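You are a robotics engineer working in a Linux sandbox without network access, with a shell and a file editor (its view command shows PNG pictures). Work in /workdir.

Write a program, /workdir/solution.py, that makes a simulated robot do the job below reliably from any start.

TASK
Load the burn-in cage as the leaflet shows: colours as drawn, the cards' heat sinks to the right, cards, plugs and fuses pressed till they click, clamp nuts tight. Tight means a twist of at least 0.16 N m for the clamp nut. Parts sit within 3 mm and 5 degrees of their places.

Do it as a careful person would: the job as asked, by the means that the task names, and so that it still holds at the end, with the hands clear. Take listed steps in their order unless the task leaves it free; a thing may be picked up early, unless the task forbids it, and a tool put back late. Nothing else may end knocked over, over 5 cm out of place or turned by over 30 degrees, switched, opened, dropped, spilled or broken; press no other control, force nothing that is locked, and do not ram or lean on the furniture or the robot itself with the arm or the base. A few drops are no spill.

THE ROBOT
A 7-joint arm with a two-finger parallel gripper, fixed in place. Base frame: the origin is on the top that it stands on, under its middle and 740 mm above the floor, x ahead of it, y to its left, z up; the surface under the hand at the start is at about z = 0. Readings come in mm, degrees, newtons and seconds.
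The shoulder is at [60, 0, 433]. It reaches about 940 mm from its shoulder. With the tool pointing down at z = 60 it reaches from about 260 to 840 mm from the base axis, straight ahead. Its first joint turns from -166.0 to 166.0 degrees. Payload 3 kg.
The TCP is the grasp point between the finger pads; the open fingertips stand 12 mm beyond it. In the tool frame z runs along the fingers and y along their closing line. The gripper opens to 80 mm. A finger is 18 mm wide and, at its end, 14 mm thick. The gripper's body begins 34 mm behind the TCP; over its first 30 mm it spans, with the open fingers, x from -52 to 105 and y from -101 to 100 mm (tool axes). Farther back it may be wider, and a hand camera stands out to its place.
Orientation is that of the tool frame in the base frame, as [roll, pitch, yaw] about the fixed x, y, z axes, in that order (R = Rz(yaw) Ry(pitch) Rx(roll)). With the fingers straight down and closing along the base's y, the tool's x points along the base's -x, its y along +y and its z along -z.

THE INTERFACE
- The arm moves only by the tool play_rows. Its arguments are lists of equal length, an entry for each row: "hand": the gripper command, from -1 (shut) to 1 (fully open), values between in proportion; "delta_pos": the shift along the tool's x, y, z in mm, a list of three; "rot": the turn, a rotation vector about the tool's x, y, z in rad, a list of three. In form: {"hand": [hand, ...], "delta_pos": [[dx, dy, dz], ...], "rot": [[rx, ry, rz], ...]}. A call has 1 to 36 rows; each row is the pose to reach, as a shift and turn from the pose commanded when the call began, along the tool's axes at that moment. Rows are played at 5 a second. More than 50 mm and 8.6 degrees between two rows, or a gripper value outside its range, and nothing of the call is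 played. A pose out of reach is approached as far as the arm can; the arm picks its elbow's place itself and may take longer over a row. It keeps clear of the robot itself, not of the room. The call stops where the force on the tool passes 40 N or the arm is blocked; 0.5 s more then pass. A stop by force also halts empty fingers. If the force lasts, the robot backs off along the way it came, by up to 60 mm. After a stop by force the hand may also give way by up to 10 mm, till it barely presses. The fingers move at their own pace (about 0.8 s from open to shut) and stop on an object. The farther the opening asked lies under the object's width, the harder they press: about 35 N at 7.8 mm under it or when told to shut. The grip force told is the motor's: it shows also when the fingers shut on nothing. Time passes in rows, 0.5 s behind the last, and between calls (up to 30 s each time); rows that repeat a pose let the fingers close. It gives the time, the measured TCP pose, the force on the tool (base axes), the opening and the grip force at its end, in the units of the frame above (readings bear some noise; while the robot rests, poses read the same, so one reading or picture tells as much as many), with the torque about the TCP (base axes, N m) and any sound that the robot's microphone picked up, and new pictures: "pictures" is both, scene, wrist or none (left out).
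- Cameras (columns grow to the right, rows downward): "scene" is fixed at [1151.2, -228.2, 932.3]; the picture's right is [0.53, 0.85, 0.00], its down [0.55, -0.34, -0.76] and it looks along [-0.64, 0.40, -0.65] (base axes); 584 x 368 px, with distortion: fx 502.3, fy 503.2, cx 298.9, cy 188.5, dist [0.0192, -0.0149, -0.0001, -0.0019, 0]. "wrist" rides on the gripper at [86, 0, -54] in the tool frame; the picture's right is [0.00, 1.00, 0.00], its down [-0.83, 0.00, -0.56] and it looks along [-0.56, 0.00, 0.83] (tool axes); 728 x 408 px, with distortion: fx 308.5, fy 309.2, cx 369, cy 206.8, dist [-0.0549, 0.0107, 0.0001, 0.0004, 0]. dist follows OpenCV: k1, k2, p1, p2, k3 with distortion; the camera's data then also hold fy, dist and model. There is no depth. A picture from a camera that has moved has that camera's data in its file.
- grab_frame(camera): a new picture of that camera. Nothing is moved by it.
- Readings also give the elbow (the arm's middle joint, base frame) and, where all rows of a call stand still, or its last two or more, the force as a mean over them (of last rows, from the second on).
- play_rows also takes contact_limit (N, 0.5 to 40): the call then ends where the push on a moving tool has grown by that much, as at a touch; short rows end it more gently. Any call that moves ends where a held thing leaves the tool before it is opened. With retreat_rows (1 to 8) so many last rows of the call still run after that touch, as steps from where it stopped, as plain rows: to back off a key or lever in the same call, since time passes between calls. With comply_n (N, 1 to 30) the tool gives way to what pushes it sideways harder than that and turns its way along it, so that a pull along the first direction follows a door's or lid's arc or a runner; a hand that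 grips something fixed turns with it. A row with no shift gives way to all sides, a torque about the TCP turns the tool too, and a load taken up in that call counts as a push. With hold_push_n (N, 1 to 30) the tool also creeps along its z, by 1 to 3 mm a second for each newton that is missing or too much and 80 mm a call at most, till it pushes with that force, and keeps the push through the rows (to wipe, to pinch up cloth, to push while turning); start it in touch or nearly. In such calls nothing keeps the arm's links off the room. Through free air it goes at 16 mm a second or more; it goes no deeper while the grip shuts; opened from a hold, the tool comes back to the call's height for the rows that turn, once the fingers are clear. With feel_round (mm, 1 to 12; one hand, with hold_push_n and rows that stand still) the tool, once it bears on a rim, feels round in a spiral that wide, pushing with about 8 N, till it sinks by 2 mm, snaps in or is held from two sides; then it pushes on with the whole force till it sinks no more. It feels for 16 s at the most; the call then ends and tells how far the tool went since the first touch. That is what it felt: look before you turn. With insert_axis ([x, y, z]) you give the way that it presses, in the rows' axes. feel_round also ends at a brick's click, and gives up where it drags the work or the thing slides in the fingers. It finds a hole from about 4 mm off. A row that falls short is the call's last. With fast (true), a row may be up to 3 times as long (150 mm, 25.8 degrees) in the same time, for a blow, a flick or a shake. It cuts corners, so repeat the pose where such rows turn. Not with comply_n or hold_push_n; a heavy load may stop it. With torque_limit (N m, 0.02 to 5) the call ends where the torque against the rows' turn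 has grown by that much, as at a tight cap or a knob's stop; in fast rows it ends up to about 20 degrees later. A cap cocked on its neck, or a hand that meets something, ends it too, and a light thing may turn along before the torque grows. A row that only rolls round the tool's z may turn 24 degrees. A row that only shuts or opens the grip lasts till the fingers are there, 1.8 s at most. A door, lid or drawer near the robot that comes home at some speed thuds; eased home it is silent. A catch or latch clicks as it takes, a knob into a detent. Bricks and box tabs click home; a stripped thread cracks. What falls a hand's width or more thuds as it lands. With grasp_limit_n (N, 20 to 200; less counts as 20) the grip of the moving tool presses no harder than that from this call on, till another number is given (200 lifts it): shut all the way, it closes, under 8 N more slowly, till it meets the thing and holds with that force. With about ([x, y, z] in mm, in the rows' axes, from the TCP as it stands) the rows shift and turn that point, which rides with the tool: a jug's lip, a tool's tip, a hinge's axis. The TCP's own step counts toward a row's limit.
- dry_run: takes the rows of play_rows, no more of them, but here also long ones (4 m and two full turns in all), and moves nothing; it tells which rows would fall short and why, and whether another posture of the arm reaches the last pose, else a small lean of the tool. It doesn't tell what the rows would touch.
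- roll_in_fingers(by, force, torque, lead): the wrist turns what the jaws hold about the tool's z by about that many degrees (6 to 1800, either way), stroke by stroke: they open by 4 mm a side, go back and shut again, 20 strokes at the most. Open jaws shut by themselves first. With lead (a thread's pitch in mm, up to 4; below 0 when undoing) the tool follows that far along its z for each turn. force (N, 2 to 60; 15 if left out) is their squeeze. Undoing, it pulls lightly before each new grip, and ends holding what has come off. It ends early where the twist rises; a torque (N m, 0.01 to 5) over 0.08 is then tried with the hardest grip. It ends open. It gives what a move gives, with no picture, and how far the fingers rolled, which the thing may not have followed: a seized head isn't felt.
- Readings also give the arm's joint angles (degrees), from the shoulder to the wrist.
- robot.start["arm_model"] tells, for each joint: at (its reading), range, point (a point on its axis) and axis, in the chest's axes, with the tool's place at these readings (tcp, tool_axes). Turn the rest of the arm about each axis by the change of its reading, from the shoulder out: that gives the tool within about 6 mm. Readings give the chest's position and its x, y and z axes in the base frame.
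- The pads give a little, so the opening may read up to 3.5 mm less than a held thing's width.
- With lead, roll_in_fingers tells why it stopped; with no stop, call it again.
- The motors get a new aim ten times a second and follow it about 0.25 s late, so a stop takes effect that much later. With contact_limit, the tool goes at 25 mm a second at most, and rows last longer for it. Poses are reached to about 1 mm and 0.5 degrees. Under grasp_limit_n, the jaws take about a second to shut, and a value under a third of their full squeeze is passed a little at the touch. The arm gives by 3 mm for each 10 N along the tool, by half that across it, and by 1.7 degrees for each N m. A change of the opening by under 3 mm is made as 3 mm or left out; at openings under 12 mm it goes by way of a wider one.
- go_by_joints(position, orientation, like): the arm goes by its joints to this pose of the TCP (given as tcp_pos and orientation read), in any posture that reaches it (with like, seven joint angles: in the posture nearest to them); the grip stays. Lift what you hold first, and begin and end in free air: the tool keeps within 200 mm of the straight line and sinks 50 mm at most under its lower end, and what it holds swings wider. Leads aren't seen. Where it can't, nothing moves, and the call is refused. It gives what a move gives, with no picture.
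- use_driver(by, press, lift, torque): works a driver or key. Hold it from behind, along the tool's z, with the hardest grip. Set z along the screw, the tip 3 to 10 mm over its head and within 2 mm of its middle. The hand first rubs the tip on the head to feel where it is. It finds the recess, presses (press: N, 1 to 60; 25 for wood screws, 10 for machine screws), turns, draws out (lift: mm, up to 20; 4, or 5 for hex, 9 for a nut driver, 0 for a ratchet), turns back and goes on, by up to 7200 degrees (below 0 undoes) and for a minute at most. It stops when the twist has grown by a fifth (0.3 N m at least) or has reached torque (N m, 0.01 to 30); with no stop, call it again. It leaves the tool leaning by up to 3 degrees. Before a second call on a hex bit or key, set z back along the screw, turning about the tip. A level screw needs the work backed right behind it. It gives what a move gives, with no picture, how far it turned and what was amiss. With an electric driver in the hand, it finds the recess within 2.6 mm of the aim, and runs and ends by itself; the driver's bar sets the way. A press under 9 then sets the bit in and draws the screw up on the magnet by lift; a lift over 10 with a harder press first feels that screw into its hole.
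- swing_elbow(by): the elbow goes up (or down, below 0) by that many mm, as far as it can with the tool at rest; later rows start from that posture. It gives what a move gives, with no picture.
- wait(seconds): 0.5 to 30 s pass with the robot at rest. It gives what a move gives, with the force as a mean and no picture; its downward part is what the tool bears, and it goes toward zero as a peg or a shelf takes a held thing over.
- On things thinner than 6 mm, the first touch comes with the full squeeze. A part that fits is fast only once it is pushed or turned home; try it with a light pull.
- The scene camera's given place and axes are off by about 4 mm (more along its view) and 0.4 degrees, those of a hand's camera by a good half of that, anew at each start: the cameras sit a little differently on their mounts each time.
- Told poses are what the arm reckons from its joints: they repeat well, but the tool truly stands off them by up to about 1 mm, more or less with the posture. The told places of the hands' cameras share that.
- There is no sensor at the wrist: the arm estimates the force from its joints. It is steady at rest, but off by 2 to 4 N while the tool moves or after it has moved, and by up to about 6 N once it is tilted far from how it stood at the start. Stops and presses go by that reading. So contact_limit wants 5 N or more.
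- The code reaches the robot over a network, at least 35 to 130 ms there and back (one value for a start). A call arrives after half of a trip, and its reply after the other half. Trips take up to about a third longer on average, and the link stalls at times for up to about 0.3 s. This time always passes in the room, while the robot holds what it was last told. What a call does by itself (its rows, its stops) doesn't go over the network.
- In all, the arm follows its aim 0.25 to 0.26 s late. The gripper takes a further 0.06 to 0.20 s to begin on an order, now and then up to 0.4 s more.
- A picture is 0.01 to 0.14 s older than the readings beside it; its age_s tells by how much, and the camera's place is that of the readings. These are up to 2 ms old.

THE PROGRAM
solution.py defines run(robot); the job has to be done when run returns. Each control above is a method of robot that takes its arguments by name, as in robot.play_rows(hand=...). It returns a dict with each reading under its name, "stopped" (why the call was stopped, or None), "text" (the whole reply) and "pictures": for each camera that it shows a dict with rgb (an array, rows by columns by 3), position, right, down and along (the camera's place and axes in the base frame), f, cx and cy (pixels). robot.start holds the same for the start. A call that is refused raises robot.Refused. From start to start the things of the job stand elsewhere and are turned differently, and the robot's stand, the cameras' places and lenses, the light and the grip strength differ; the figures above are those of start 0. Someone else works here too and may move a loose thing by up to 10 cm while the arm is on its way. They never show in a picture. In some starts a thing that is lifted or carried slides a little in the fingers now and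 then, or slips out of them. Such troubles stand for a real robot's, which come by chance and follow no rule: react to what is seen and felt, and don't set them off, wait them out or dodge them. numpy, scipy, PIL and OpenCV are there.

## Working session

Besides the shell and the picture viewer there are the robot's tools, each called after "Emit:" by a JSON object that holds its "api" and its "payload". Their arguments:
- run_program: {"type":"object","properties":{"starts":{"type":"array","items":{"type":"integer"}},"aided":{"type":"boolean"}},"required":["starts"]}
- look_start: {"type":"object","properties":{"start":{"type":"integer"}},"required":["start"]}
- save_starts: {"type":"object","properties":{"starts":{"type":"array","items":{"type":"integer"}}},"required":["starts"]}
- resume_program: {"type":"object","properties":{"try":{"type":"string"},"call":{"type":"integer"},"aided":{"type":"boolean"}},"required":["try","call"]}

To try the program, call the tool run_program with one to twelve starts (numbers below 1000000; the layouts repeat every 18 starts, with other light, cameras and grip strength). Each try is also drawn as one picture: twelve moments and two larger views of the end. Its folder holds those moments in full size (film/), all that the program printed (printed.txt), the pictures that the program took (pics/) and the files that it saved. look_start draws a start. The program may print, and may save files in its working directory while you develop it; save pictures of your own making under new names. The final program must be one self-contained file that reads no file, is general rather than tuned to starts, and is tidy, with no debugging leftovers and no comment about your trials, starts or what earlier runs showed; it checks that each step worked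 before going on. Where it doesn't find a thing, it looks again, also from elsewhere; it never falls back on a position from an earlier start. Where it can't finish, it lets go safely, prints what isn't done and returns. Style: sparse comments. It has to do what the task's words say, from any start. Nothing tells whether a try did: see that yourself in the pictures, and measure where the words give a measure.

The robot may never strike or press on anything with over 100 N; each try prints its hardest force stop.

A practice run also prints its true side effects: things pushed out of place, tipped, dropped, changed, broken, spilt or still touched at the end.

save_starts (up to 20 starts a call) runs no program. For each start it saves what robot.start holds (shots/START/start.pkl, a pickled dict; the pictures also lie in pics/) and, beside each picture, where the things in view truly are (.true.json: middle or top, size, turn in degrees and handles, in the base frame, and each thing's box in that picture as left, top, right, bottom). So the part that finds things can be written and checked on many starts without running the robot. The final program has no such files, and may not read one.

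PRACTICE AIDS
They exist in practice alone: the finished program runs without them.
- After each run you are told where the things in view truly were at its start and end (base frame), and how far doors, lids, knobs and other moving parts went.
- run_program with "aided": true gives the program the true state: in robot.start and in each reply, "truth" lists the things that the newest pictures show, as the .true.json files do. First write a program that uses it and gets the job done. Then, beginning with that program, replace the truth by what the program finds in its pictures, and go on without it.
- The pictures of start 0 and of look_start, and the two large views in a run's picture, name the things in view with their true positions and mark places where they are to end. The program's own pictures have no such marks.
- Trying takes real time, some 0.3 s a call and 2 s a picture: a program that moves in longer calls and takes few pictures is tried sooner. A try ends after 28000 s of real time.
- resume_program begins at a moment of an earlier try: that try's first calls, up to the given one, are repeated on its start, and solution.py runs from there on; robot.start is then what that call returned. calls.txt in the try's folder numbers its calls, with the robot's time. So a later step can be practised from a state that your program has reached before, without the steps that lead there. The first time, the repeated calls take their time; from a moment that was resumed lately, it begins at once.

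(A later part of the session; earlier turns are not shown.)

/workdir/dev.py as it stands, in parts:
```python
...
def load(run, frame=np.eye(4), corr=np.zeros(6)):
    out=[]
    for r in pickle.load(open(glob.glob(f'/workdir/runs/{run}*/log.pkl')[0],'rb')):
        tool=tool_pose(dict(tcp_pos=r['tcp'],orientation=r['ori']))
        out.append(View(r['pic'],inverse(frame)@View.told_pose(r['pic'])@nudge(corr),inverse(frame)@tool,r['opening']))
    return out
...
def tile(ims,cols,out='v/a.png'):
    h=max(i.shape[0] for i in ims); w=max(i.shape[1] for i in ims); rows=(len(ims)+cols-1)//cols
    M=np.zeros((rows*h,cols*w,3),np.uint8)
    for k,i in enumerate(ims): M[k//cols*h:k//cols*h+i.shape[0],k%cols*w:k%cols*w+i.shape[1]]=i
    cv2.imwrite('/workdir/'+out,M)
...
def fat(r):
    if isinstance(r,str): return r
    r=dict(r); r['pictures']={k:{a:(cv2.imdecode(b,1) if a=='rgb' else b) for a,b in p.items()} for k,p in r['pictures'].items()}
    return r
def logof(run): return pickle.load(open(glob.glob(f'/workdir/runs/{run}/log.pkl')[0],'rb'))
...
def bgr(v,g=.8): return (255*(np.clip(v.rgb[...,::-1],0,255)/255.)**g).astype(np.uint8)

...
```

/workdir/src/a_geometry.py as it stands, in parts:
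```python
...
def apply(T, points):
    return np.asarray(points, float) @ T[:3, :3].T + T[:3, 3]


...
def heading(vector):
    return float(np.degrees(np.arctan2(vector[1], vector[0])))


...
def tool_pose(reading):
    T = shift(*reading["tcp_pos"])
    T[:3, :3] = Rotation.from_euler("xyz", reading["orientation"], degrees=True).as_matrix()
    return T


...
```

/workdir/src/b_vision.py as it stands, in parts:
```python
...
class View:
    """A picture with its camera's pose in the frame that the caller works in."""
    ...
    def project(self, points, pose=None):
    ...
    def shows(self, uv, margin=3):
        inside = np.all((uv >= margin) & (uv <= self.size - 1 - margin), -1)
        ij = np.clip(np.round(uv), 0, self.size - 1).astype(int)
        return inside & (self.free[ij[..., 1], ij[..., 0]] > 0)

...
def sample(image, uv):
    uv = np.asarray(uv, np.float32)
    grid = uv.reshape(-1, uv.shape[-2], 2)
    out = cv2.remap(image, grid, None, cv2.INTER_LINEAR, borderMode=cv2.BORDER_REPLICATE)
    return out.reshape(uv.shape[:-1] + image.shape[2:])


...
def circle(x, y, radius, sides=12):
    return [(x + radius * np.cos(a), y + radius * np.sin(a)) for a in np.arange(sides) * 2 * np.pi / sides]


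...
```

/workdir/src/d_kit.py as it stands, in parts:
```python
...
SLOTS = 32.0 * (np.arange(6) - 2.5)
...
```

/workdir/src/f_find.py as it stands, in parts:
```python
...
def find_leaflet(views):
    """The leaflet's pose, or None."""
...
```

```bash
cd /workdir && cat src/g_parts.py src/h_plan.py
```

```text
# ---------------------------------------------------------------- finding the parts

GRID = 2.0


def top_faces(kind, rest):
    """The height of a resting part's upper faces and their outlines by tint."""
    shape = kind.shape
    corners = apply(rest, shape.corners)
    normals, _ = shape.planes(corners)
    outlines, heights = {}, []
    for face, tint in enumerate(shape.tints):
        if tint in (kind.colour, "light", "dark", "cream", "white") and tint and normals[face, 2] > 0.1:
            points = corners[[k for i, j, f, g in shape.edges if face in (f, g) for k in (i, j)]]
            outlines.setdefault(tint, []).append(points[:, :2])
            heights.append(points[:, 2].mean())
    return round(float(np.mean(heights))), {tint: np.vstack(points) for tint, points in outlines.items()}


def stencil(points, yaw, half):
    """Weights that compare what lies inside an outline with the rim round it."""
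    fine = np.zeros((4 * (2 * half + 1),) * 2, np.uint8)
    hull = cv2.convexHull(np.round((points @ turn(Z, yaw)[:2, :2].T / GRID + half + 0.375) * 64).astype(np.int32))
    cv2.fillConvexPoly(fine, hull, 1, shift=4)
    rim = cv2.dilate(fine, cv2.getStructuringElement(cv2.MORPH_ELLIPSE, (21, 21))) - fine
    return cv2.resize((fine / fine.sum() - rim / rim.sum()).astype(np.float32), (2 * half + 1,) * 2, interpolation=cv2.INTER_AREA) * 8


def guesses(kind, views, window, slices):
    """Resting parts of this kind whose tops match the views, the best first."""
    found = []
    for rest in kind.rests:
        height, outlines = top_faces(kind, rest)
        points = level_grid(window, GRID, height)
        points[..., 2] += ground(points, 8)
        for tint in outlines:
            if (height, tint) not in slices:
                tints = COLOURS + ("white",) if kind.colour else [tint]
                slices.update({(height, t): v for t, v in vote(views, points, tints).items()})
        radius = max(np.linalg.norm(p, axis=1).max() for p in outlines.values())
        yaws = np.arange(0, 360 if len(outlines) > 1 else 180, min(15, 250 / radius))
        scores = np.array([np.min([cv2.filter2D(slices[height, tint], -1, stencil(p, yaw, int(radius / GRID) + 4))
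                                   for tint, p in outlines.items()], 0) for yaw in yaws])
        best = scores.max(0)
        for i, j in np.argwhere((best > 0.3) & (best == cv2.dilate(best, np.ones((9, 9), np.uint8)))):
            pose = shift(*points[i, j] - height * Z) @ turn(Z, yaws[np.argmax(scores[:, i, j])]) @ rest
            found.append(Part(kind, pose, float(best[i, j])))
    return sorted(found, key=lambda guess: -guess.score)


def best_views(views, kind, pose, count=4):
    points = apply(pose, kind.shape.corners)

    def worth(view):
        line = pose[:3, 3] - view.pose[:3, 3]
        return view.shows(view.project(points)).mean() * (line @ view.pose[:3, 2] > 20) * -unit(line)[2] / norm(line)

    ranked = sorted(views, key=worth, reverse=True)[:count]
    return [view for view in ranked if worth(view) > 0.3 * worth(ranked[0])]


def about(pose, six, axes=np.eye(4)):
    """A pose shifted along and turned about these axes, round its own origin."""
    R = axes[:3, :3]
    return shift(*pose[:3, 3] + R @ six[:3]) @ twist(R @ six[3:]) @ shift(*-pose[:3, 3]) @ pose


def fit_part(kind, pose, views, spread, reaches, blockers=()):
    x, share = fit(kind.shape, views, lambda x: (apply(about(pose, x), kind.shape.corners), [v.pose for v in views]),
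                   spread, reaches, blockers)
    return about(pose, x), share


def levelled(kind, pose):
    """The pose of a part at rest that is nearly this one, or None if the part lies askew."""
    level = ground(pose[:3, 3])
    for resting, same in itertools.product(kind.rests, kind.same):
        R = (pose @ same)[:3, :3] @ resting[:3, :3].T
        if R[2, 2] > np.cos(np.radians(6)) and abs(pose[2, 3] - level - resting[2, 3]) < 2.5:
            return shift(*pose[:2, 3], level) @ turn(Z, heading(R[:, 0])) @ resting @ inverse(same)
    return None


def unrolled(kind, pose):
    """A fuse's roll can't be seen and doesn't matter: its z is taken to be uppermost."""
    return pose @ turn(X, -heading((pose[2, 2], pose[2, 1]))) if kind is FUSE else pose


def fit_resting(kind, pose, views, blockers, reaches=(6, 4, 3, 2)):
    tilt = 0.5 if kind.name == "card" else 4
    pose, share = fit_part(kind, pose, views, (3, 3, 2, tilt, tilt, 6), reaches, blockers)
    pose = unrolled(kind, pose)
    flat = levelled(kind, pose)
    if flat is not None:
        flat, flat_share = fit_part(kind, flat, views, (2, 2, 0.15, 0.1, 0.1, 3), (3, 2, 2), blockers)
        if flat_share > 0.88 * share:
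            return flat, max(share, flat_share)
    return pose, share


def fit_askew(kind, pose, views, blockers):
    """The best fit from several tilts, for a part that may lean on something."""
    tilts = itertools.product((35, 65) if kind is NUT else (20,), range(0, 360, 60))
    starts = [pose] + [about(pose, np.r_[0, 0, 0, apply(turn(Z, side), X * tilt)]) for tilt, side in tilts]
    best = max((fit_part(kind, start, views, (3, 3, 3, 6, 6, 6), (7, 5, 3, 2), blockers) for start in starts), key=lambda f: f[1])[0]
    askew, level = fit_resting(kind, best, views, blockers, (3, 2, 2)), fit_resting(kind, pose, views, blockers)
    return askew if askew[1] > 1.2 * level[1] else level


def flip_evidence(kind, pose, views, blockers):
    """Above 0 if the marks show that the part lies as this pose says, below 0 if it is flipped."""
    tint, marks = kind.marks
    means = []
    for candidate in (pose, pose @ kind.flip):
        points, values = apply(candidate, marks), []
        for view in views:
            uv = view.project(points)
            shown = view.shows(uv) & ((points - view.pose[:3, 3]) @ view.pose[:3, 2] > 20)
            for shape, corners in [Part(kind, candidate).blocker, *blockers]:
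                shown &= ~shape.hides(corners, points, view.pose[:3, 3])
            values += list(sample(view.map(tint), uv)[shown])
        means.append(np.mean(values) if len(values) > 5 else None)
    if None in means:
        typical = {"metal": 6, "yellow": 20, "hole": -90}[tint]
        means = [typical if mean is None else mean for mean in means]
    return means[0] - means[1]


def blockers_near(parts, pose, without=None, radius=170):
    near = [p.blocker for p in parts if p is not without and norm(p.pose[:2, 3] - pose[:2, 3]) < radius]
    return near + [(BOARD, BOARD.corners)]


def find_parts(kinds, views, window, known, leaflet):
    """New parts of these kinds in a window; a kind is listed as often as parts of it are wanted."""
    slices, found = {}, []

    def is_free(part):
        return clearance(part.boxes, np.concatenate([leaflet] + [p.boxes for p in known + found])) > -3

    def fitted(guess, method):
        near, blockers = best_views(views, guess.kind, guess.pose), blockers_near(known + found, guess.pose)
        pose, share = method(guess.kind, guess.pose, near, blockers)
        return Part(guess.kind, pose, share * guess.score ** 0.5)

    for name in dict.fromkeys(kind.name for kind in kinds):
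        wanted, candidates = [kind for kind in kinds if kind.name == name], []
        for kind in dict.fromkeys(wanted):
            free = [part for part in guesses(kind, views, window, slices) if is_free(part)]
            candidates += free[:3 * wanted.count(kind) + 2]
        for method, least in ((fit_resting, 0.55), (fit_askew, 0.36)):
            tried = [fitted(guess, method) for guess in candidates if guess.kind in wanted and is_free(guess)]
            for part in sorted(tried, key=lambda part: -part.score):
                if part.score > least and part.kind in wanted and is_free(part):
                    wanted.remove(part.kind)
                    found.append(part)
    for part in found:
        if part.kind.marks:
            near, blockers = best_views(views, part.kind, part.pose), blockers_near(known + found, part.pose, part)
            part.evidence = flip_evidence(part.kind, part.pose, views, blockers)
            part.pose = part.pose @ part.kind.flip if part.evidence < 0 else part.pose
            part.pose = fit_resting(part.kind, part.pose, near, blockers, (3, 2))[0]
    return found


def find_clutter(views, known):
    """Boxes round the low dark things on the mat that are not parts: cradles and blocks."""
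    points = level_grid(MAT, 1.0, MAT_Z + 5)
    views = [view.without(part.blocker[1] for part in known) for view in views]
    dark = (vote(views, points, ["dark"])["dark"] > 0.2) & (inside(points, MAT) > 3) & (inside(points, BOARD_EDGE) < -8)
    boxes = []
    for outline in cv2.findContours(dark.astype(np.uint8), cv2.RETR_EXTERNAL, cv2.CHAIN_APPROX_NONE)[0]:
        (i, j), (length, width), angle = cv2.minAreaRect(outline)
        B = box((-length / 2, -width / 2, 0), (length / 2, width / 2, 8), shift(MAT[0] + i, MAT[2] + j, MAT_Z) @ turn(Z, angle))
        if 15 < length * width < 900 and min(length, width) > 2.5:
            boxes.append(B)
    return np.array(boxes).reshape(-1, 4, 4)


# ---------------------------------------------------------------- choosing grips

REGRIP_COST = 14.0


class Stance:
    """The hand round a part at a pose: the grip, the arm's joints and how wide the fingers may open."""

    def __init__(self, grip, pose, joints, opening, cost):
        self.grip, self.pose, self.joints, self.opening, self.cost = grip, pose, joints, opening, cost
        self.tool = pose @ grip.pose


def cheapest(options):
    return min(filter(None, options), key=lambda option: option.cost, default=None)


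def lifted(boxes, heights):
    return np.concatenate([carry(shift(z=height), boxes) for height in heights])


def stance(arm, grip, pose, obstacles, cost=0.0, width=None):
    """How well the hand can come down on a part in this grip and leave again, or None."""
    tool, width = pose @ grip.pose, width or grip.width
    if tool[2, 2] > -0.45 or abs(tool[2, 1]) > 0.45:
        return None
    hand = carry(tool, HAND_BOXES)
    low = clearance(hand, GROUND_BOXES)
    if low < 4 or clearance(carry(tool, finger_boxes(width + 4)), GROUND_BOXES) < 0.8:
        return None
    near = obstacles[clearance(box((-30, -30, -10), (30, 30, 60), shift(*tool[:3, 3]))[None], obstacles, each=True) < 150]
    low = min(low, clearance(lifted(hand, (0, 30, 70)), np.concatenate([near, carry(arm.base, TRUNK_BOXES)])))
    if low < 3:
        return None
    room, spare = -1.0, 0.0
    for play in (5.0, 3.5, 2.5, 1.5) if width else (0.0,):
        if (play or 5) > room:
            fingers = lifted(carry(tool, finger_boxes(width + 2 * play)), (0, 14, 28, 50))
            room, spare = max((room, spare), (min(clearance(fingers, near), play or 5), play))
    found = room > 0.3 and arm.posture(tool)
    above = found and arm.posture(shift(z=60) @ tool, found[0])
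    if not above:
        return None
    if clearance(arm_boxes([arm.shoulder @ f for f in link_frames(found[0])]), np.concatenate([obstacles, GROUND_BOXES])) < 10:
        return None
    cost += grip.cost + (found[1] + above[1]) / 2 + 8 * (1 + tool[2, 2]) + 12 * tool[2, 1] ** 2
    cost += 8 * max(0, 1 - room / 4) ** 2 + 8 * max(0, 1 - low / 14) ** 2 + max(0, np.abs(above[0] - found[0]).max() - 30) / 10
    return Stance(grip, pose, found[0], width + 2 * spare, cost)


def taking(arm, kind, grip, pose, obstacles, skews=(0,)):
    """The best stance to pick a part up; in a skewed one, the closing fingers turn the part."""
    options = []
    for same, skew in itertools.product(kind.same, skews):
        across = kind.span(grip.pose[:3, 0]) * abs(np.sin(np.radians(skew)))
        width = grip.width * np.cos(np.radians(skew)) + across
        options.append(stance(arm, grip, about(pose, np.r_[0, 0, 0, 0, 0, skew]) @ same, obstacles, abs(skew) / 3, width))
    return cheapest(options)


def putting(arm, kind, grip, pose, obstacles):
    """The best stance to set a part down on the mat; from a slight tilt it settles by itself."""
    options = []
    for same in kind.same:
        tool = pose @ same @ grip.pose
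        for tilt in (0, 10 * np.sign(-tool[2, 0])) if abs(tool[2, 0]) > 0.5 else (0,):
            tilted = about(pose @ same, np.r_[0, 0, 0, tool[:3, 1] * tilt])
            rise = apply(pose, kind.shape.corners)[:, 2].min() - apply(tilted, kind.shape.corners)[:, 2].min()
            options.append(stance(arm, grip, shift(z=rise) @ tilted, obstacles, abs(tilt) / 10))
    return cheapest(options)


def free_spots(part, obstacles, count=6):
    """Open places on the mat where a part can be set down to be gripped anew."""
    points = level_grid(MAT, 15, MAT_Z).reshape(-1, 3)
    size = part.kind.span(unit(np.ones(3))) / 2
    room = np.array([clearance(box((-1, -1, 0), (1, 1, 60), shift(*point))[None], obstacles) for point in points])
    worth = np.minimum(room, size + 60) - np.linalg.norm(points - part.pose[:3, 3], axis=1) / 14
    worth[(room < size + 10) | (inside(points, MAT) < size + 8)] = -np.inf
    spots = []
    while len(spots) < count and np.isfinite(worth.max()):
        spots.append(points[np.argmax(worth)])
        worth[np.linalg.norm(points - spots[-1], axis=1) < 55] = -np.inf
    return spots


class Move:
    """One carry of a part, to its seat or to a place where it will rest and be gripped anew."""

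    def __init__(self, cost, take, put, rest):
        self.cost, self.take, self.put, self.rest = cost, take, put, rest


class Planner:
    """Finds the cheapest chain of grips that brings a part to its seat."""

    def __init__(self, arm, part, seat):
        self.arm, self.part, self.kind, self.seat = arm, part, part.kind, seat
        self.obstacles = arm.obstacles(without=part)
        for name in ("take", "when_held", "floor", "when_lying"):
            setattr(self, name, functools.cache(getattr(self, name)))

    def stops(self):
        yaws = range(0, 180 if self.kind in (FUSE, BAR) else 360, 30)
        rests = [turn(Z, yaw) @ rest for rest in self.kind.rests for yaw in yaws if not (self.kind is NUT and yaw and rest[2, 2] > 0.5)]
        return [shift(*spot) @ rest for spot in free_spots(self.part, self.obstacles) for rest in rests]

    def take(self, stop, grip):
        if stop is not None:
            return taking(self.arm, self.kind, grip, self.stops[stop], self.obstacles)
        found = taking(self.arm, self.kind, grip, self.part.pose, self.obstacles)
        if not found and self.kind.name == "plug" and not grip.final and (self.part.pose @ grip.pose)[2, 2] < -0.9:
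            found = taking(self.arm, self.kind, grip, self.part.pose, self.obstacles, (-25, -14, 14, 25))
        return found

    def when_held(self, grip, regrips):
        if not regrips:
            poses = [shift(z=self.kind.freed) @ self.seat @ same for same in self.kind.same if grip.final]
            put = cheapest(stance(self.arm, grip, pose, self.obstacles) for pose in poses)
            return put and Move(put.cost, None, put, None)
        best, floor = None, self.floor(regrips)
        for stop, rest in enumerate(self.stops):
            detour = norm(rest[:3, 3] - self.part.pose[:3, 3]) / 80
            if floor + detour + 2 < (best.cost if best else np.inf) and any((rest @ same @ grip.pose)[2, 2] < -0.45 for same in self.kind.same):
                then = self.when_lying(stop, regrips - 1)
                put = then and putting(self.arm, self.kind, grip, rest, self.obstacles)
                best = cheapest([best, put and Move(put.cost + REGRIP_COST + detour + then.cost, None, put, rest)])
        return best

    def floor(self, regrips):
        """The least that a held part's way can cost with so many regrips."""
        best = cheapest(self.when_held(grip, 0) for grip in self.kind.grips)
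        return best.cost + (REGRIP_COST + 5 * (regrips > 1)) * regrips if best else np.inf

    def when_lying(self, stop, regrips):
        """The first move from a stop, or with None from where the part is, with just so many regrips."""
        best = None
        takes = [self.take(stop, grip) for grip in self.kind.grips if regrips or self.when_held(grip, 0)]
        for take in sorted(filter(None, takes), key=lambda take: take.cost):
            if take.cost + self.floor(regrips) < (best.cost if best else np.inf):
                then = self.when_held(take.grip, regrips)
                best = cheapest([best, then and Move(take.cost + then.cost, take, then.put, then.rest)])
        return best


def choose_move(arm, parts, seat):
    """Of these like parts, the one that is easiest to bring to the seat, and its first move."""
    planners, best = [Planner(arm, part, seat) for part in parts], (None, None)
    for regrips in range(4):
        for planner in planners:
            if best[1] and best[1].cost < planner.floor(regrips) + 3 * regrips:
                continue
            move = planner.when_lying(None, regrips)
            if move and not (best[1] and best[1].cost <= move.cost):
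                best = planner.part, move
    return best
```

```bash
cd /workdir && cat src/i_job.py
```

```text
# ---------------------------------------------------------------- the job

WINDOW = (-520, 520, -260, 240)
ROUND = [(-340, -10), (-210, -10), (-290, 130), (-120, 150), (60, 215), (200, 150), (350, 130), (400, -70), (270, -110), (170, -60)]
WIDER_ROUND = [(-440, 60), (-330, 40), (-250, -120), (-60, -130), (-50, 0), (50, 60), (90, -150), (180, 0), (300, 30), (320, -190),
               (460, -130), (460, 100), (280, 190)]


def up(height, pose):
    return shift(z=height) @ pose


class Job:
    def __init__(self, robot):
        self.arm = Arm(robot)
        self.steps, self.done, self.way_back = [], 0, None

    # -- looking round

    def sweep(self, places, **options):
        views = (self.arm.look_at(np.array([x, y, 15.0]), 250, **options) for x, y in places)
        return [view for view in views if view]

    def prepare(self):
        arm = self.arm
        views = locate_kit(arm) + self.sweep(ROUND, square=3)
        self.steps = seats(*self.read_leaflet(views))
        self.take_stock(views)
        racked = [part for part in arm.parts if part.kind.name == "card" and part.pose[2, 2] > 0.95]
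        arm.fixtures["rack"] = np.array([box((-6, -47, -42), (6, 47, -4), part.pose) for part in racked]).reshape(-1, 4, 4)
        del arm.fixtures["unknown"]

    def read_leaflet(self, views):
        arm, sheet = self.arm, find_leaflet(views)
        for x in (100, -50, 250, -200):
            if sheet is None:
                views = views + self.sweep([(x, 230)], yaws=(60, 90, 120, 240, 270, 300))
                sheet = find_leaflet(views)
        if sheet is None:
            raise Trouble("the leaflet was not found")
        arm.fixtures["leaflet"] = leaflet_boxes(sheet)
        readings = [found for found in (read_colours(view, sheet) for view in views) if found]
        for distance, leans in ((230, (-15, 0)), (260, (0, 15)), (210, (-30, -15)), (300, (15, 0, -15))):
            view = arm.look_at(apply(sheet, (102, 48.5, 0)), distance, range(30, 151, 15), leans, square=1)
            found = view and read_colours(view, sheet)
            if found in readings:
                return found
            readings += [found] if found else []
        if not readings:
            raise Trouble("the leaflet could not be read")
        return max(readings, key=readings.count)

    def take_stock(self, views):
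        arm = self.arm
        seated = [part for part in arm.parts if part.seated]
        arm.parts = seated + find_parts([kind for kind, _ in self.steps[self.done:]], views, WINDOW, seated, arm.fixtures["leaflet"])
        arm.fixtures["clutter"] = find_clutter(views, arm.parts)
        note("stock", [(p.kind.label, p.pose[:3, 3].round().tolist(), round(p.score, 2)) for p in arm.parts if not p.seated])

    def loose(self, kind):
        return [part for part in self.arm.parts if part.kind is kind and not part.seated]

    def search(self, kind):
        """Looks for all loose parts again, and from more places if none of this kind shows."""
        views = self.sweep(ROUND, square=3)
        self.take_stock(views)
        if not self.loose(kind):
            self.take_stock(views + self.sweep(WIDER_ROUND, leans=(-15, -30, 0)))

    def sight(self, part, views):
        """Refits a part that lies under the camera and tells how far its pose changed."""
        pose, share = fit_resting(part.kind, part.pose, views, blockers_near(self.arm.parts, part.pose, part))
        change = gap(pose, part.pose)
        note("sight", part.kind.label, pose[:3, 3], np.array(change), round(share, 2))
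        if share < 0.42:
            raise Trouble(f"the {part.kind.label} is not where it was")
        part.pose = pose
        return change

    # -- picking up

    def pick(self, part, take):
        """Takes a part; gives up without a touch, for a new plan, if it lies otherwise than was planned for."""
        arm, offset = self.arm, inverse(part.pose) @ take.tool
        arm.travel(up(70, take.tool), take.joints)
        arm.width = max(take.opening, 50)
        views = [arm.look()]
        distance, angle = self.sight(part, views)
        if distance > 2.5 or angle > 6 and part.kind is not NUT:
            return False
        arm.width = take.opening
        views.append(arm.look(up(26, part.pose @ offset)))
        self.sight(part, views)
        tool = part.pose @ offset
        if not arm.line(tool, 5, contact_limit=7):
            if arm.pose[2, 3] > tool[2, 3] + 1.6:
                raise Trouble(f"the fingers met something at the {part.kind.label}")
            arm.line(tool)
        if not -3.6 < arm.grip(0) - take.grip.width < 1.5:
            arm.grip(take.opening)
            raise Trouble(f"the {part.kind.label} was not gripped well")
        miss = inverse(arm.pose) @ tool
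        arm.held, arm.hold = part, take.grip.pose @ inverse(nudge(np.r_[miss[0, 3], 0, miss[2, 3], 0, rotation_of(miss)[1], 0]))
        self.way_back = Stance(take.grip, tool @ inverse(take.grip.pose), take.joints, take.opening, 0.0)
        self.rise(part.kind.clear + 40)
        return True

    def rise(self, height):
        """Goes straight up, slowly at first."""
        arm = self.arm
        heights = [h for h in (3, 8, 15, 25, 40, 60, 80, 100, 125) if h < height] + [height]
        if not arm.play([up(h, arm.aim) for h in heights]):
            raise Trouble("the hand was stopped on its way up")

    def check_hold(self, view):
        """Refits the held part, which may have slid or turned between the pads."""
        arm = self.arm
        kind, corners = arm.held.kind, apply(inverse(arm.hold), arm.held.kind.shape.corners)
        if arm.reading["opening"] < 3:
            raise Trouble(f"the {kind.label} slipped out")
        x, share = fit(kind.shape, [view], lambda x: (apply(view.tool @ nudge(x), corners), [view.pose]),
                       (1.5, 0.3, 1.5, 0.3, 2.0, 0.3), (8, 5, 3, 2, 2))
        note("hold", kind.label, x, round(share, 2))
        if share > 0.45:
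            arm.hold = arm.hold @ inverse(nudge(x))

    # -- setting down

    def held_pose(self):
        return self.arm.pose @ inverse(self.arm.hold)

    def let_go(self, opening, pose):
        arm = self.arm
        arm.grip(opening)
        arm.held.pose, arm.held = pose, None

    def set_down(self, put, rest):
        arm = self.arm
        height = 45 + arm.held.kind.clear * (arm.held.kind.name == "card")
        arm.travel(up(height, put.pose) @ arm.hold, put.joints)
        self.check_hold(arm.look())
        arm.line(up(height - 35, put.pose) @ arm.hold, 15, 0)
        arm.line(up(-2.5, put.pose) @ arm.hold, 2, contact_limit=5)
        landed = self.held_pose()
        note("set down", landed[:3, 3] - put.pose[:3, 3])
        if landed[2, 3] > put.pose[2, 3] + 4:
            raise Trouble("something lies where a part was to be set down")
        self.let_go(put.opening, shift(*(landed - put.pose)[:2, 3]) @ rest)
        self.rise(45)

    def true_seat(self, view, seat):
        """The seat as this view of the board shows it."""
        arm = self.arm
        view = view.without([apply(self.held_pose(), arm.held.kind.shape.corners)] if arm.held else [])
        origin, _, share = fit_board([view], (1, 1, 0.4, 0.02, 0.02, 0.3), (4, 3, 2, 2), [p.blocker for p in arm.parts if p.seated])
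        note("board", (origin @ seat - seat)[:3, 3], rotation_of(origin)[2].round(2), round(share, 2))
        return origin @ seat if share > 0.4 else seat

    def set_in(self, put, seat):
        """Lowers the held part into its place, presses it home where the grip allows, lets go and rises."""
        arm, part, kind = self.arm, self.arm.held, self.arm.held.kind
        turned = inverse(up(kind.freed, seat)) @ put.pose

        def tool(height, aside=(0, 0)):
            return shift(*aside, height) @ target @ turned @ arm.hold

        def height():
            return self.held_pose()[2, 3] - target[2, 3]

        target = seat
        arm.travel(tool(kind.clear + 55), put.joints)
        view, clicks = arm.look(), arm.clicks
        self.check_hold(view)
        target = self.true_seat(view, seat)
        for attempt in range(4):
            view = arm.look(tool(kind.clear + 12), 15)
            self.check_hold(view)
            target = self.true_seat(view, seat)
            arm.line(tool(kind.clear + 4), 5)
            arm.line(tool(kind.proud - 4), 3, contact_limit=7)
            note("set in", kind.label, (self.held_pose() - target)[:3, 3])
            if height() < kind.proud + 2:
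                break
        else:
            raise Trouble(f"the {kind.label} did not go in")
        if kind.clicks and not kind.freed and arm.clicks == clicks:
            arm.line(tool(-11), 1.5, 0, contact_limit=25)
            note("pushed", height(), arm.clicks - clicks)
        part.home = arm.clicks > clicks if kind.clicks else kind is not NUT
        if kind is NUT:
            self.tighten(part, target)
        self.let_go(put.opening, up(height(), seat) @ turned)
        self.rise(28)

    def press(self, part, seat):
        """Presses a part that has been set in with the shut fingers till it clicks."""
        arm, top = self.arm, (part.kind.boxes[:, 2, 3] + part.kind.boxes[:, 3, 2]).max()
        obstacles, options = arm.obstacles(without=part), []
        for yaw, lean in itertools.product(range(0, 360, 15), (0, -8, 8)):
            grip = Grip(hand_down((0, 0, top + 12 + abs(lean) / 8), yaw, lean), 0, abs(lean) / 3, True)
            options.append(stance(arm, grip, seat, obstacles, gap(seat @ grip.pose, arm.aim)[1] / 20))
        way, clicks = cheapest(options), arm.clicks
        if not way:
            raise Trouble(f"there is no room to press the {part.kind.label}")
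        note("press way", describe(way))
        arm.grip(0)
        above = up(part.kind.proud + 10, way.tool)
        if gap(above, arm.aim)[0] > 50 or gap(above, arm.aim)[1] > 10:
            arm.travel(up(40, way.tool), way.joints)
        arm.line(above, 10)
        for force in (6, 12, 18, 26, 34):
            arm.line(up(-14, way.tool), 1.5, 0, contact_limit=force)
            depth = arm.pose[2, 3] - way.tool[2, 3]
            note("press", force, depth, arm.clicks - clicks)
            if arm.clicks > clicks:
                break
        self.rise(35)
        if arm.clicks == clicks and depth > 1.5:
            raise Trouble(f"the {part.kind.label} did not click")
        part.home = True

    def tighten(self, part, seat):
        arm = self.arm
        for _ in range(4):
            arm.call("roll_in_fingers", by=1800, force=20, torque=0.25, lead=1.0)
            arm.aim = arm.pose
            note("rolled", arm.reading["text"], (self.held_pose() - seat)[:3, 3])
            if "twist" in arm.reading["text"]:
                break
        part.home = True

    # -- the steps

    def advance(self, kind, seat):
        """Makes one move toward a step's end and tells whether the step is done."""
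        arm = self.arm
        part, move = choose_move(arm, self.loose(kind), seat)
        if not move:
            raise Trouble(f"no {kind.label} was found within reach")
        note("move", kind.label, round(move.cost), describe(move.take), describe(move.put))
        if not self.pick(part, move.take):
            return False
        if move.rest is not None:
            self.set_down(move.put, move.rest)
            return False
        self.set_in(move.put, seat)
        if not part.home:
            self.press(part, seat)
        part.pose, part.seated = seat, True
        return True

    def recover(self, kind):
        """Frees the hand, putting back what it still holds, and takes stock anew."""
        arm = self.arm
        arm.aim = arm.pose
        arm.play([arm.aim] * 3)
        if arm.reading["opening"] < 3:
            arm.held = None
        self.rise(np.clip(170 - arm.aim[2, 3], 30, 90))
        if arm.held:
            self.set_down(self.way_back, self.way_back.pose)
        arm.grip(80)
        self.search(kind)

    def work(self):
        if not self.steps:
            self.prepare()
        while self.done < len(self.steps):
            kind, seat = self.steps[self.done]
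            mishaps = 0
            for _ in range(14):
                checkpoint(self)
                try:
                    if self.advance(kind, seat):
                        break
                except Trouble as trouble:
                    note("TROUBLE", trouble)
                    mishaps += 1
                    if mishaps > MISHAPS:
                        raise
                    self.recover(kind)
            else:
                raise Trouble("too many moves")
            self.done += 1


MISHAPS = 1


def run(robot):
    job = Job(robot)
    restore(job)
    try:
        job.work()
    except Trouble as trouble:
        print("Not done:", trouble, job.done)
```

```bash
cd /workdir && ls runs/009_start18 runs/009_start18/pics | head -80; tail -12 runs/009_start18/trace.txt | cut -c1-220
```

```text
runs/009_start18:
calls.txt
film
film.png
log.pkl
pics
printed.txt
solution.py
states.pkl
trace.txt

runs/009_start18/pics:
000_scene.json
000_scene.png
000_wrist.json
000_wrist.png
001_scene.json
001_scene.png
005_wrist.json
005_wrist.png
008_wrist.json
008_wrist.png
012_wrist.json
012_wrist.png
016_wrist.json
016_wrist.png
021_wrist.json
021_wrist.png
028_wrist.json
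028_wrist.png
031_wrist.json
031_wrist.png
033_wrist.json
033_wrist.png
036_wrist.json
036_wrist.png
039_wrist.json
039_wrist.png
041_wrist.json
041_wrist.png
044_wrist.json
044_wrist.png
046_wrist.json
046_wrist.png
049_wrist.json
049_wrist.png
051_wrist.json
051_wrist.png
055_wrist.json
055_wrist.png
057_wrist.json
057_wrist.png
060_wrist.json
060_wrist.png
36 play t64 [397.  -42.3 174.8] F [-1.  3.  0.] o 79.9 q [ 28  44   0  92 -30  63 -43] {'pictures': 'wrist'} 
37 go_b t66 [268.2 -82.6 174.4] F [0. 3. 2.] o 79.9 q [ 34  26  -3 123 -32  51 -34]  
38 play t67 [268.2 -82.5 174.4] F [0. 3. 2.] o 79.9 q [ 34  26  -3 123 -32  51 -34] {'pictures': 'wrist'} 
39 go_b t68 [167.6 -31.9 174.2] F [-0.  2.  0.] o 79.9 q [ 40  21   2 132 -29  52 -25]  
40 play t69 [168.3 -32.2 174.3] F [-0.  2.  0.] o 79.9 q [ 39  21   2 132 -29  52 -25] {'pictures': 'wrist'} 
41 go_b t77 [190.1 109.8 178.2] F [-0.  2.  2.] o 79.9 q [ 48  32   1 112 -19  56 -26]  
42 go_b t79 [161.9 254.  184.2] F [1. 3. 1.] o 79.9 q [ 59  42  -1  91  -8  60 -26]  
43 play t79 [162.  254.  184.2] F [1. 3. 1.] o 79.9 q [ 59  42  -1  91  -8  60 -26] {'pictures': 'wrist'} 
44 go_b t81 [162.7 200.1 202.5] F [0. 1. 0.] o 79.9 q [ 54  29   0 115   0  36 -36]  
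45 play t82 [162.5 200.4 202.3] F [0. 1. 0.] o 79.9 q [ 54  29   0 115   0  36 -36] {'pictures': 'wrist'} 
46 go_b t84 [162.8 130.5 207.1] F [-0.  1. -2.] o 79.9 q [ 47  20   3 134  30  17 -68]  
47 play t84 [162.8 130.6 206.9] F [-0.  1. -2.] o 79.9 q [ 47  20   3 133  30  17 -67] {'pictures': 'wrist'} 
```

```bash
cd /workdir && cat > d3.py <<'E'
from dev import *
def st(run): return pickle.load(open(f'runs/{run}/states.pkl','rb'))
def views(run):
    log=logof(run); b=st(run)[1]; out={}
    last=b[max(b)][1]
    for n,(i,a) in b.items():
        r=fat(log[i][2])
        if 'wrist' not in r['pictures']: continue
        T=last['base']@tool_pose(r); out[n]=View(r['pictures']['wrist'],T@last['mount'],T,r['opening'],last['gain'])
    return out,last
if __name__=='__main__':
  ims=[]
  for s in (18,19,29,32):
    V,a=views(f'009_start{s}'); ks=sorted(V)
    sheet=find_leaflet([V[k] for k in ks[:-4]]); print(s,apply(sheet,(102,48.5,0)),heading(sheet[:,0]))
    for k in ks[-4:-2]:
        v=V[k]; im=bgr(v); c=np.round(v.project(apply(sheet,(102,48.5,0)))).astype(int)
        x0,y0=max(c[0]-90,0),max(c[1]-70,0); im=cv2.resize(im[y0:y0+140,x0:x0+180],None,fx=3,fy=3,interpolation=cv2.INTER_CUBIC)
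        for heights in ((56.5, 67), (31, 36)):
            spots = np.array([[(102 + x * 11.8 / 32 + dx, y + dy, 0) for y in heights for dx in (-0.8, 0.8) for dy in (-0.8, 0.8)] for x in SLOTS])
            uv = v.project(apply(sheet, spots))
            for p in uv.reshape(-1,2): cv2.circle(im,tuple(np.round((p-(x0,y0)+.5)*3).astype(int)),1,(255,0,255),-1)
            print(np.median(sample(v.rgb, uv), 1).round().astype(int).tolist(), v.shows(uv).all())
        ims.append(im)
  tile(ims,2)
E
python3 d3.py
```

```text
18 [164.62 262.06  42.  ] 7.011197630948577Traceback (most recent call last):
  File "/workdir/d3.py", line 18, in <module>
    x0,y0=max(c[0]-90,0),max(c[1]-70,0); im=cv2.resize(im[y0:y0+140,x0:x0+180],None,fx=3,fy=3,interpolation=cv2.INTER_CUBIC)
                                            ~~~~~~~~~~^^^^^^^^^^^^^^^^^^^^^^^^^^^^^^^^^^^^^^^^^^^^^^^^^^^^^^^^^^^^^^^^^^^^^^
cv2.error: OpenCV(4.12.0) /io/opencv/modules/imgproc/src/resize.cpp:4208: error: (-215:Assertion failed) !ssize.empty() in function 'resize'
```

View /workdir/v/a.png

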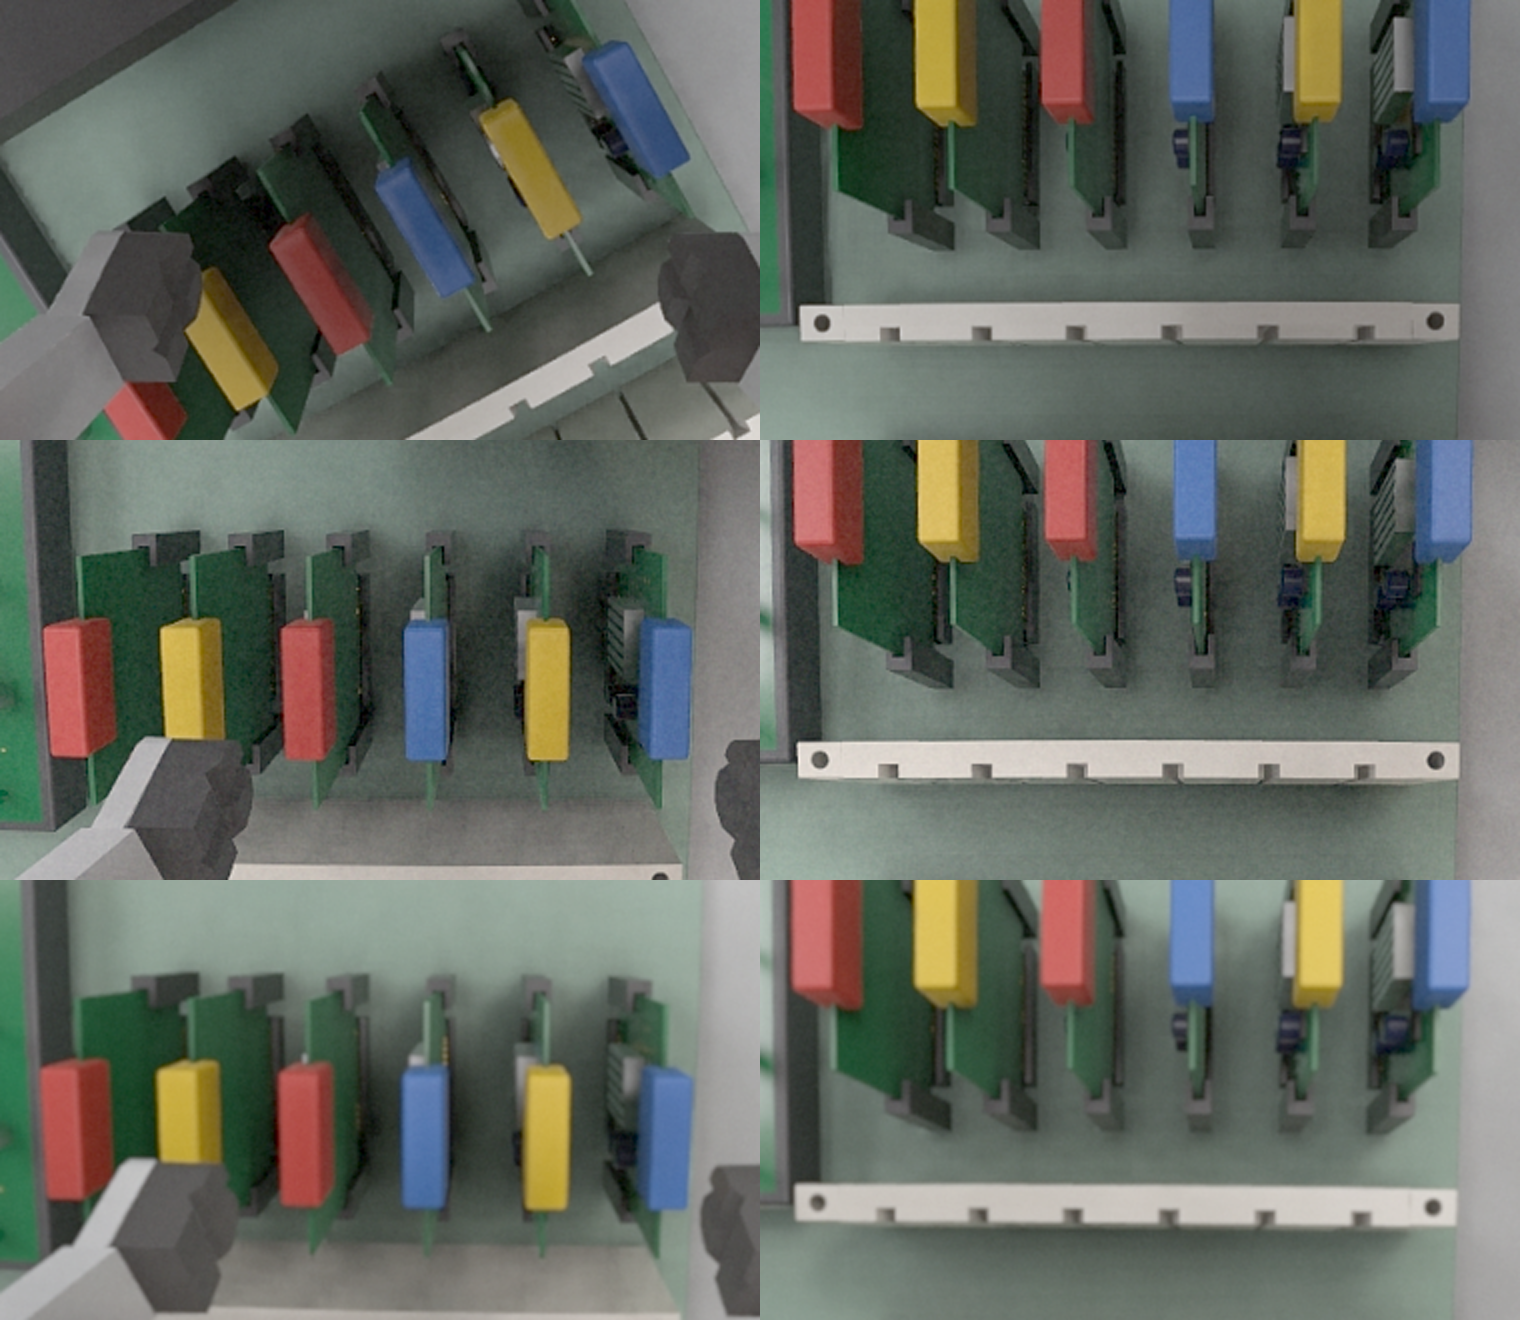

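```bash
cd /workdir && sed -i 's/ks\[-4:-2\]/ks[-2:]/; s/ks\[:-4\]/ks[:15]/' d3.py && python3 d3.py
```

```text
18 [164.62 262.06  42.  ] 7.011197630948577
[[55, 54, 49], [44, 54, 60], [76, 70, 44], [59, 59, 37], [47, 37, 33], [34, 44, 52]] True
[[68, 49, 41], [44, 54, 68], [62, 65, 44], [77, 74, 49], [61, 48, 41], [45, 55, 63]] True
[[83, 74, 68], [63, 69, 68], [88, 83, 51], [77, 69, 39], [72, 50, 46], [41, 54, 66]] True
[[73, 53, 43], [44, 58, 71], [86, 81, 52], [76, 79, 51], [78, 68, 58], [55, 68, 76]] True
19 [ 79.81 252.72  42.  ] -0.7996933346458672
[[34, 48, 35], [32, 49, 37], [34, 48, 33], [34, 48, 32], [36, 47, 35], [31, 45, 36]] True
[[46, 51, 40], [42, 56, 47], [51, 58, 41], [50, 56, 40], [55, 57, 47], [53, 63, 58]] True
[[51, 53, 39], [38, 57, 54], [63, 65, 36], [57, 61, 38], [62, 57, 41], [40, 57, 66]] True
[[76, 63, 54], [67, 79, 83], [82, 84, 60], [88, 88, 62], [90, 65, 60], [61, 75, 84]] True
29 [162.06 268.06  42.  ] 1.7210415474867369
[[90, 42, 36], [42, 58, 81], [124, 106, 51], [123, 105, 50], [94, 44, 41], [41, 57, 78]] True
[[99, 40, 36], [39, 55, 82], [118, 96, 41], [120, 99, 44], [90, 41, 37], [41, 56, 81]] True
[[99, 48, 43], [50, 66, 88], [109, 100, 56], [85, 78, 49], [80, 49, 45], [47, 64, 76]] True
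[[103, 43, 39], [41, 59, 92], [118, 105, 43], [134, 109, 55], [93, 42, 39], [50, 67, 96]] True
32 [ 10.55 242.81  42.  ] -0.8315556954924908
[[81, 57, 51], [53, 60, 73], [108, 91, 55], [113, 95, 61], [88, 42, 39], [42, 53, 78]] True
[[100, 42, 34], [34, 50, 86], [110, 91, 29], [112, 91, 37], [87, 37, 33], [35, 49, 73]] True
[[96, 73, 68], [59, 68, 78], [119, 101, 63], [121, 104, 59], [96, 48, 44], [50, 62, 82]] True
[[110, 47, 37], [41, 57, 92], [119, 100, 38], [119, 97, 45], [94, 41, 38], [40, 54, 83]] True
```

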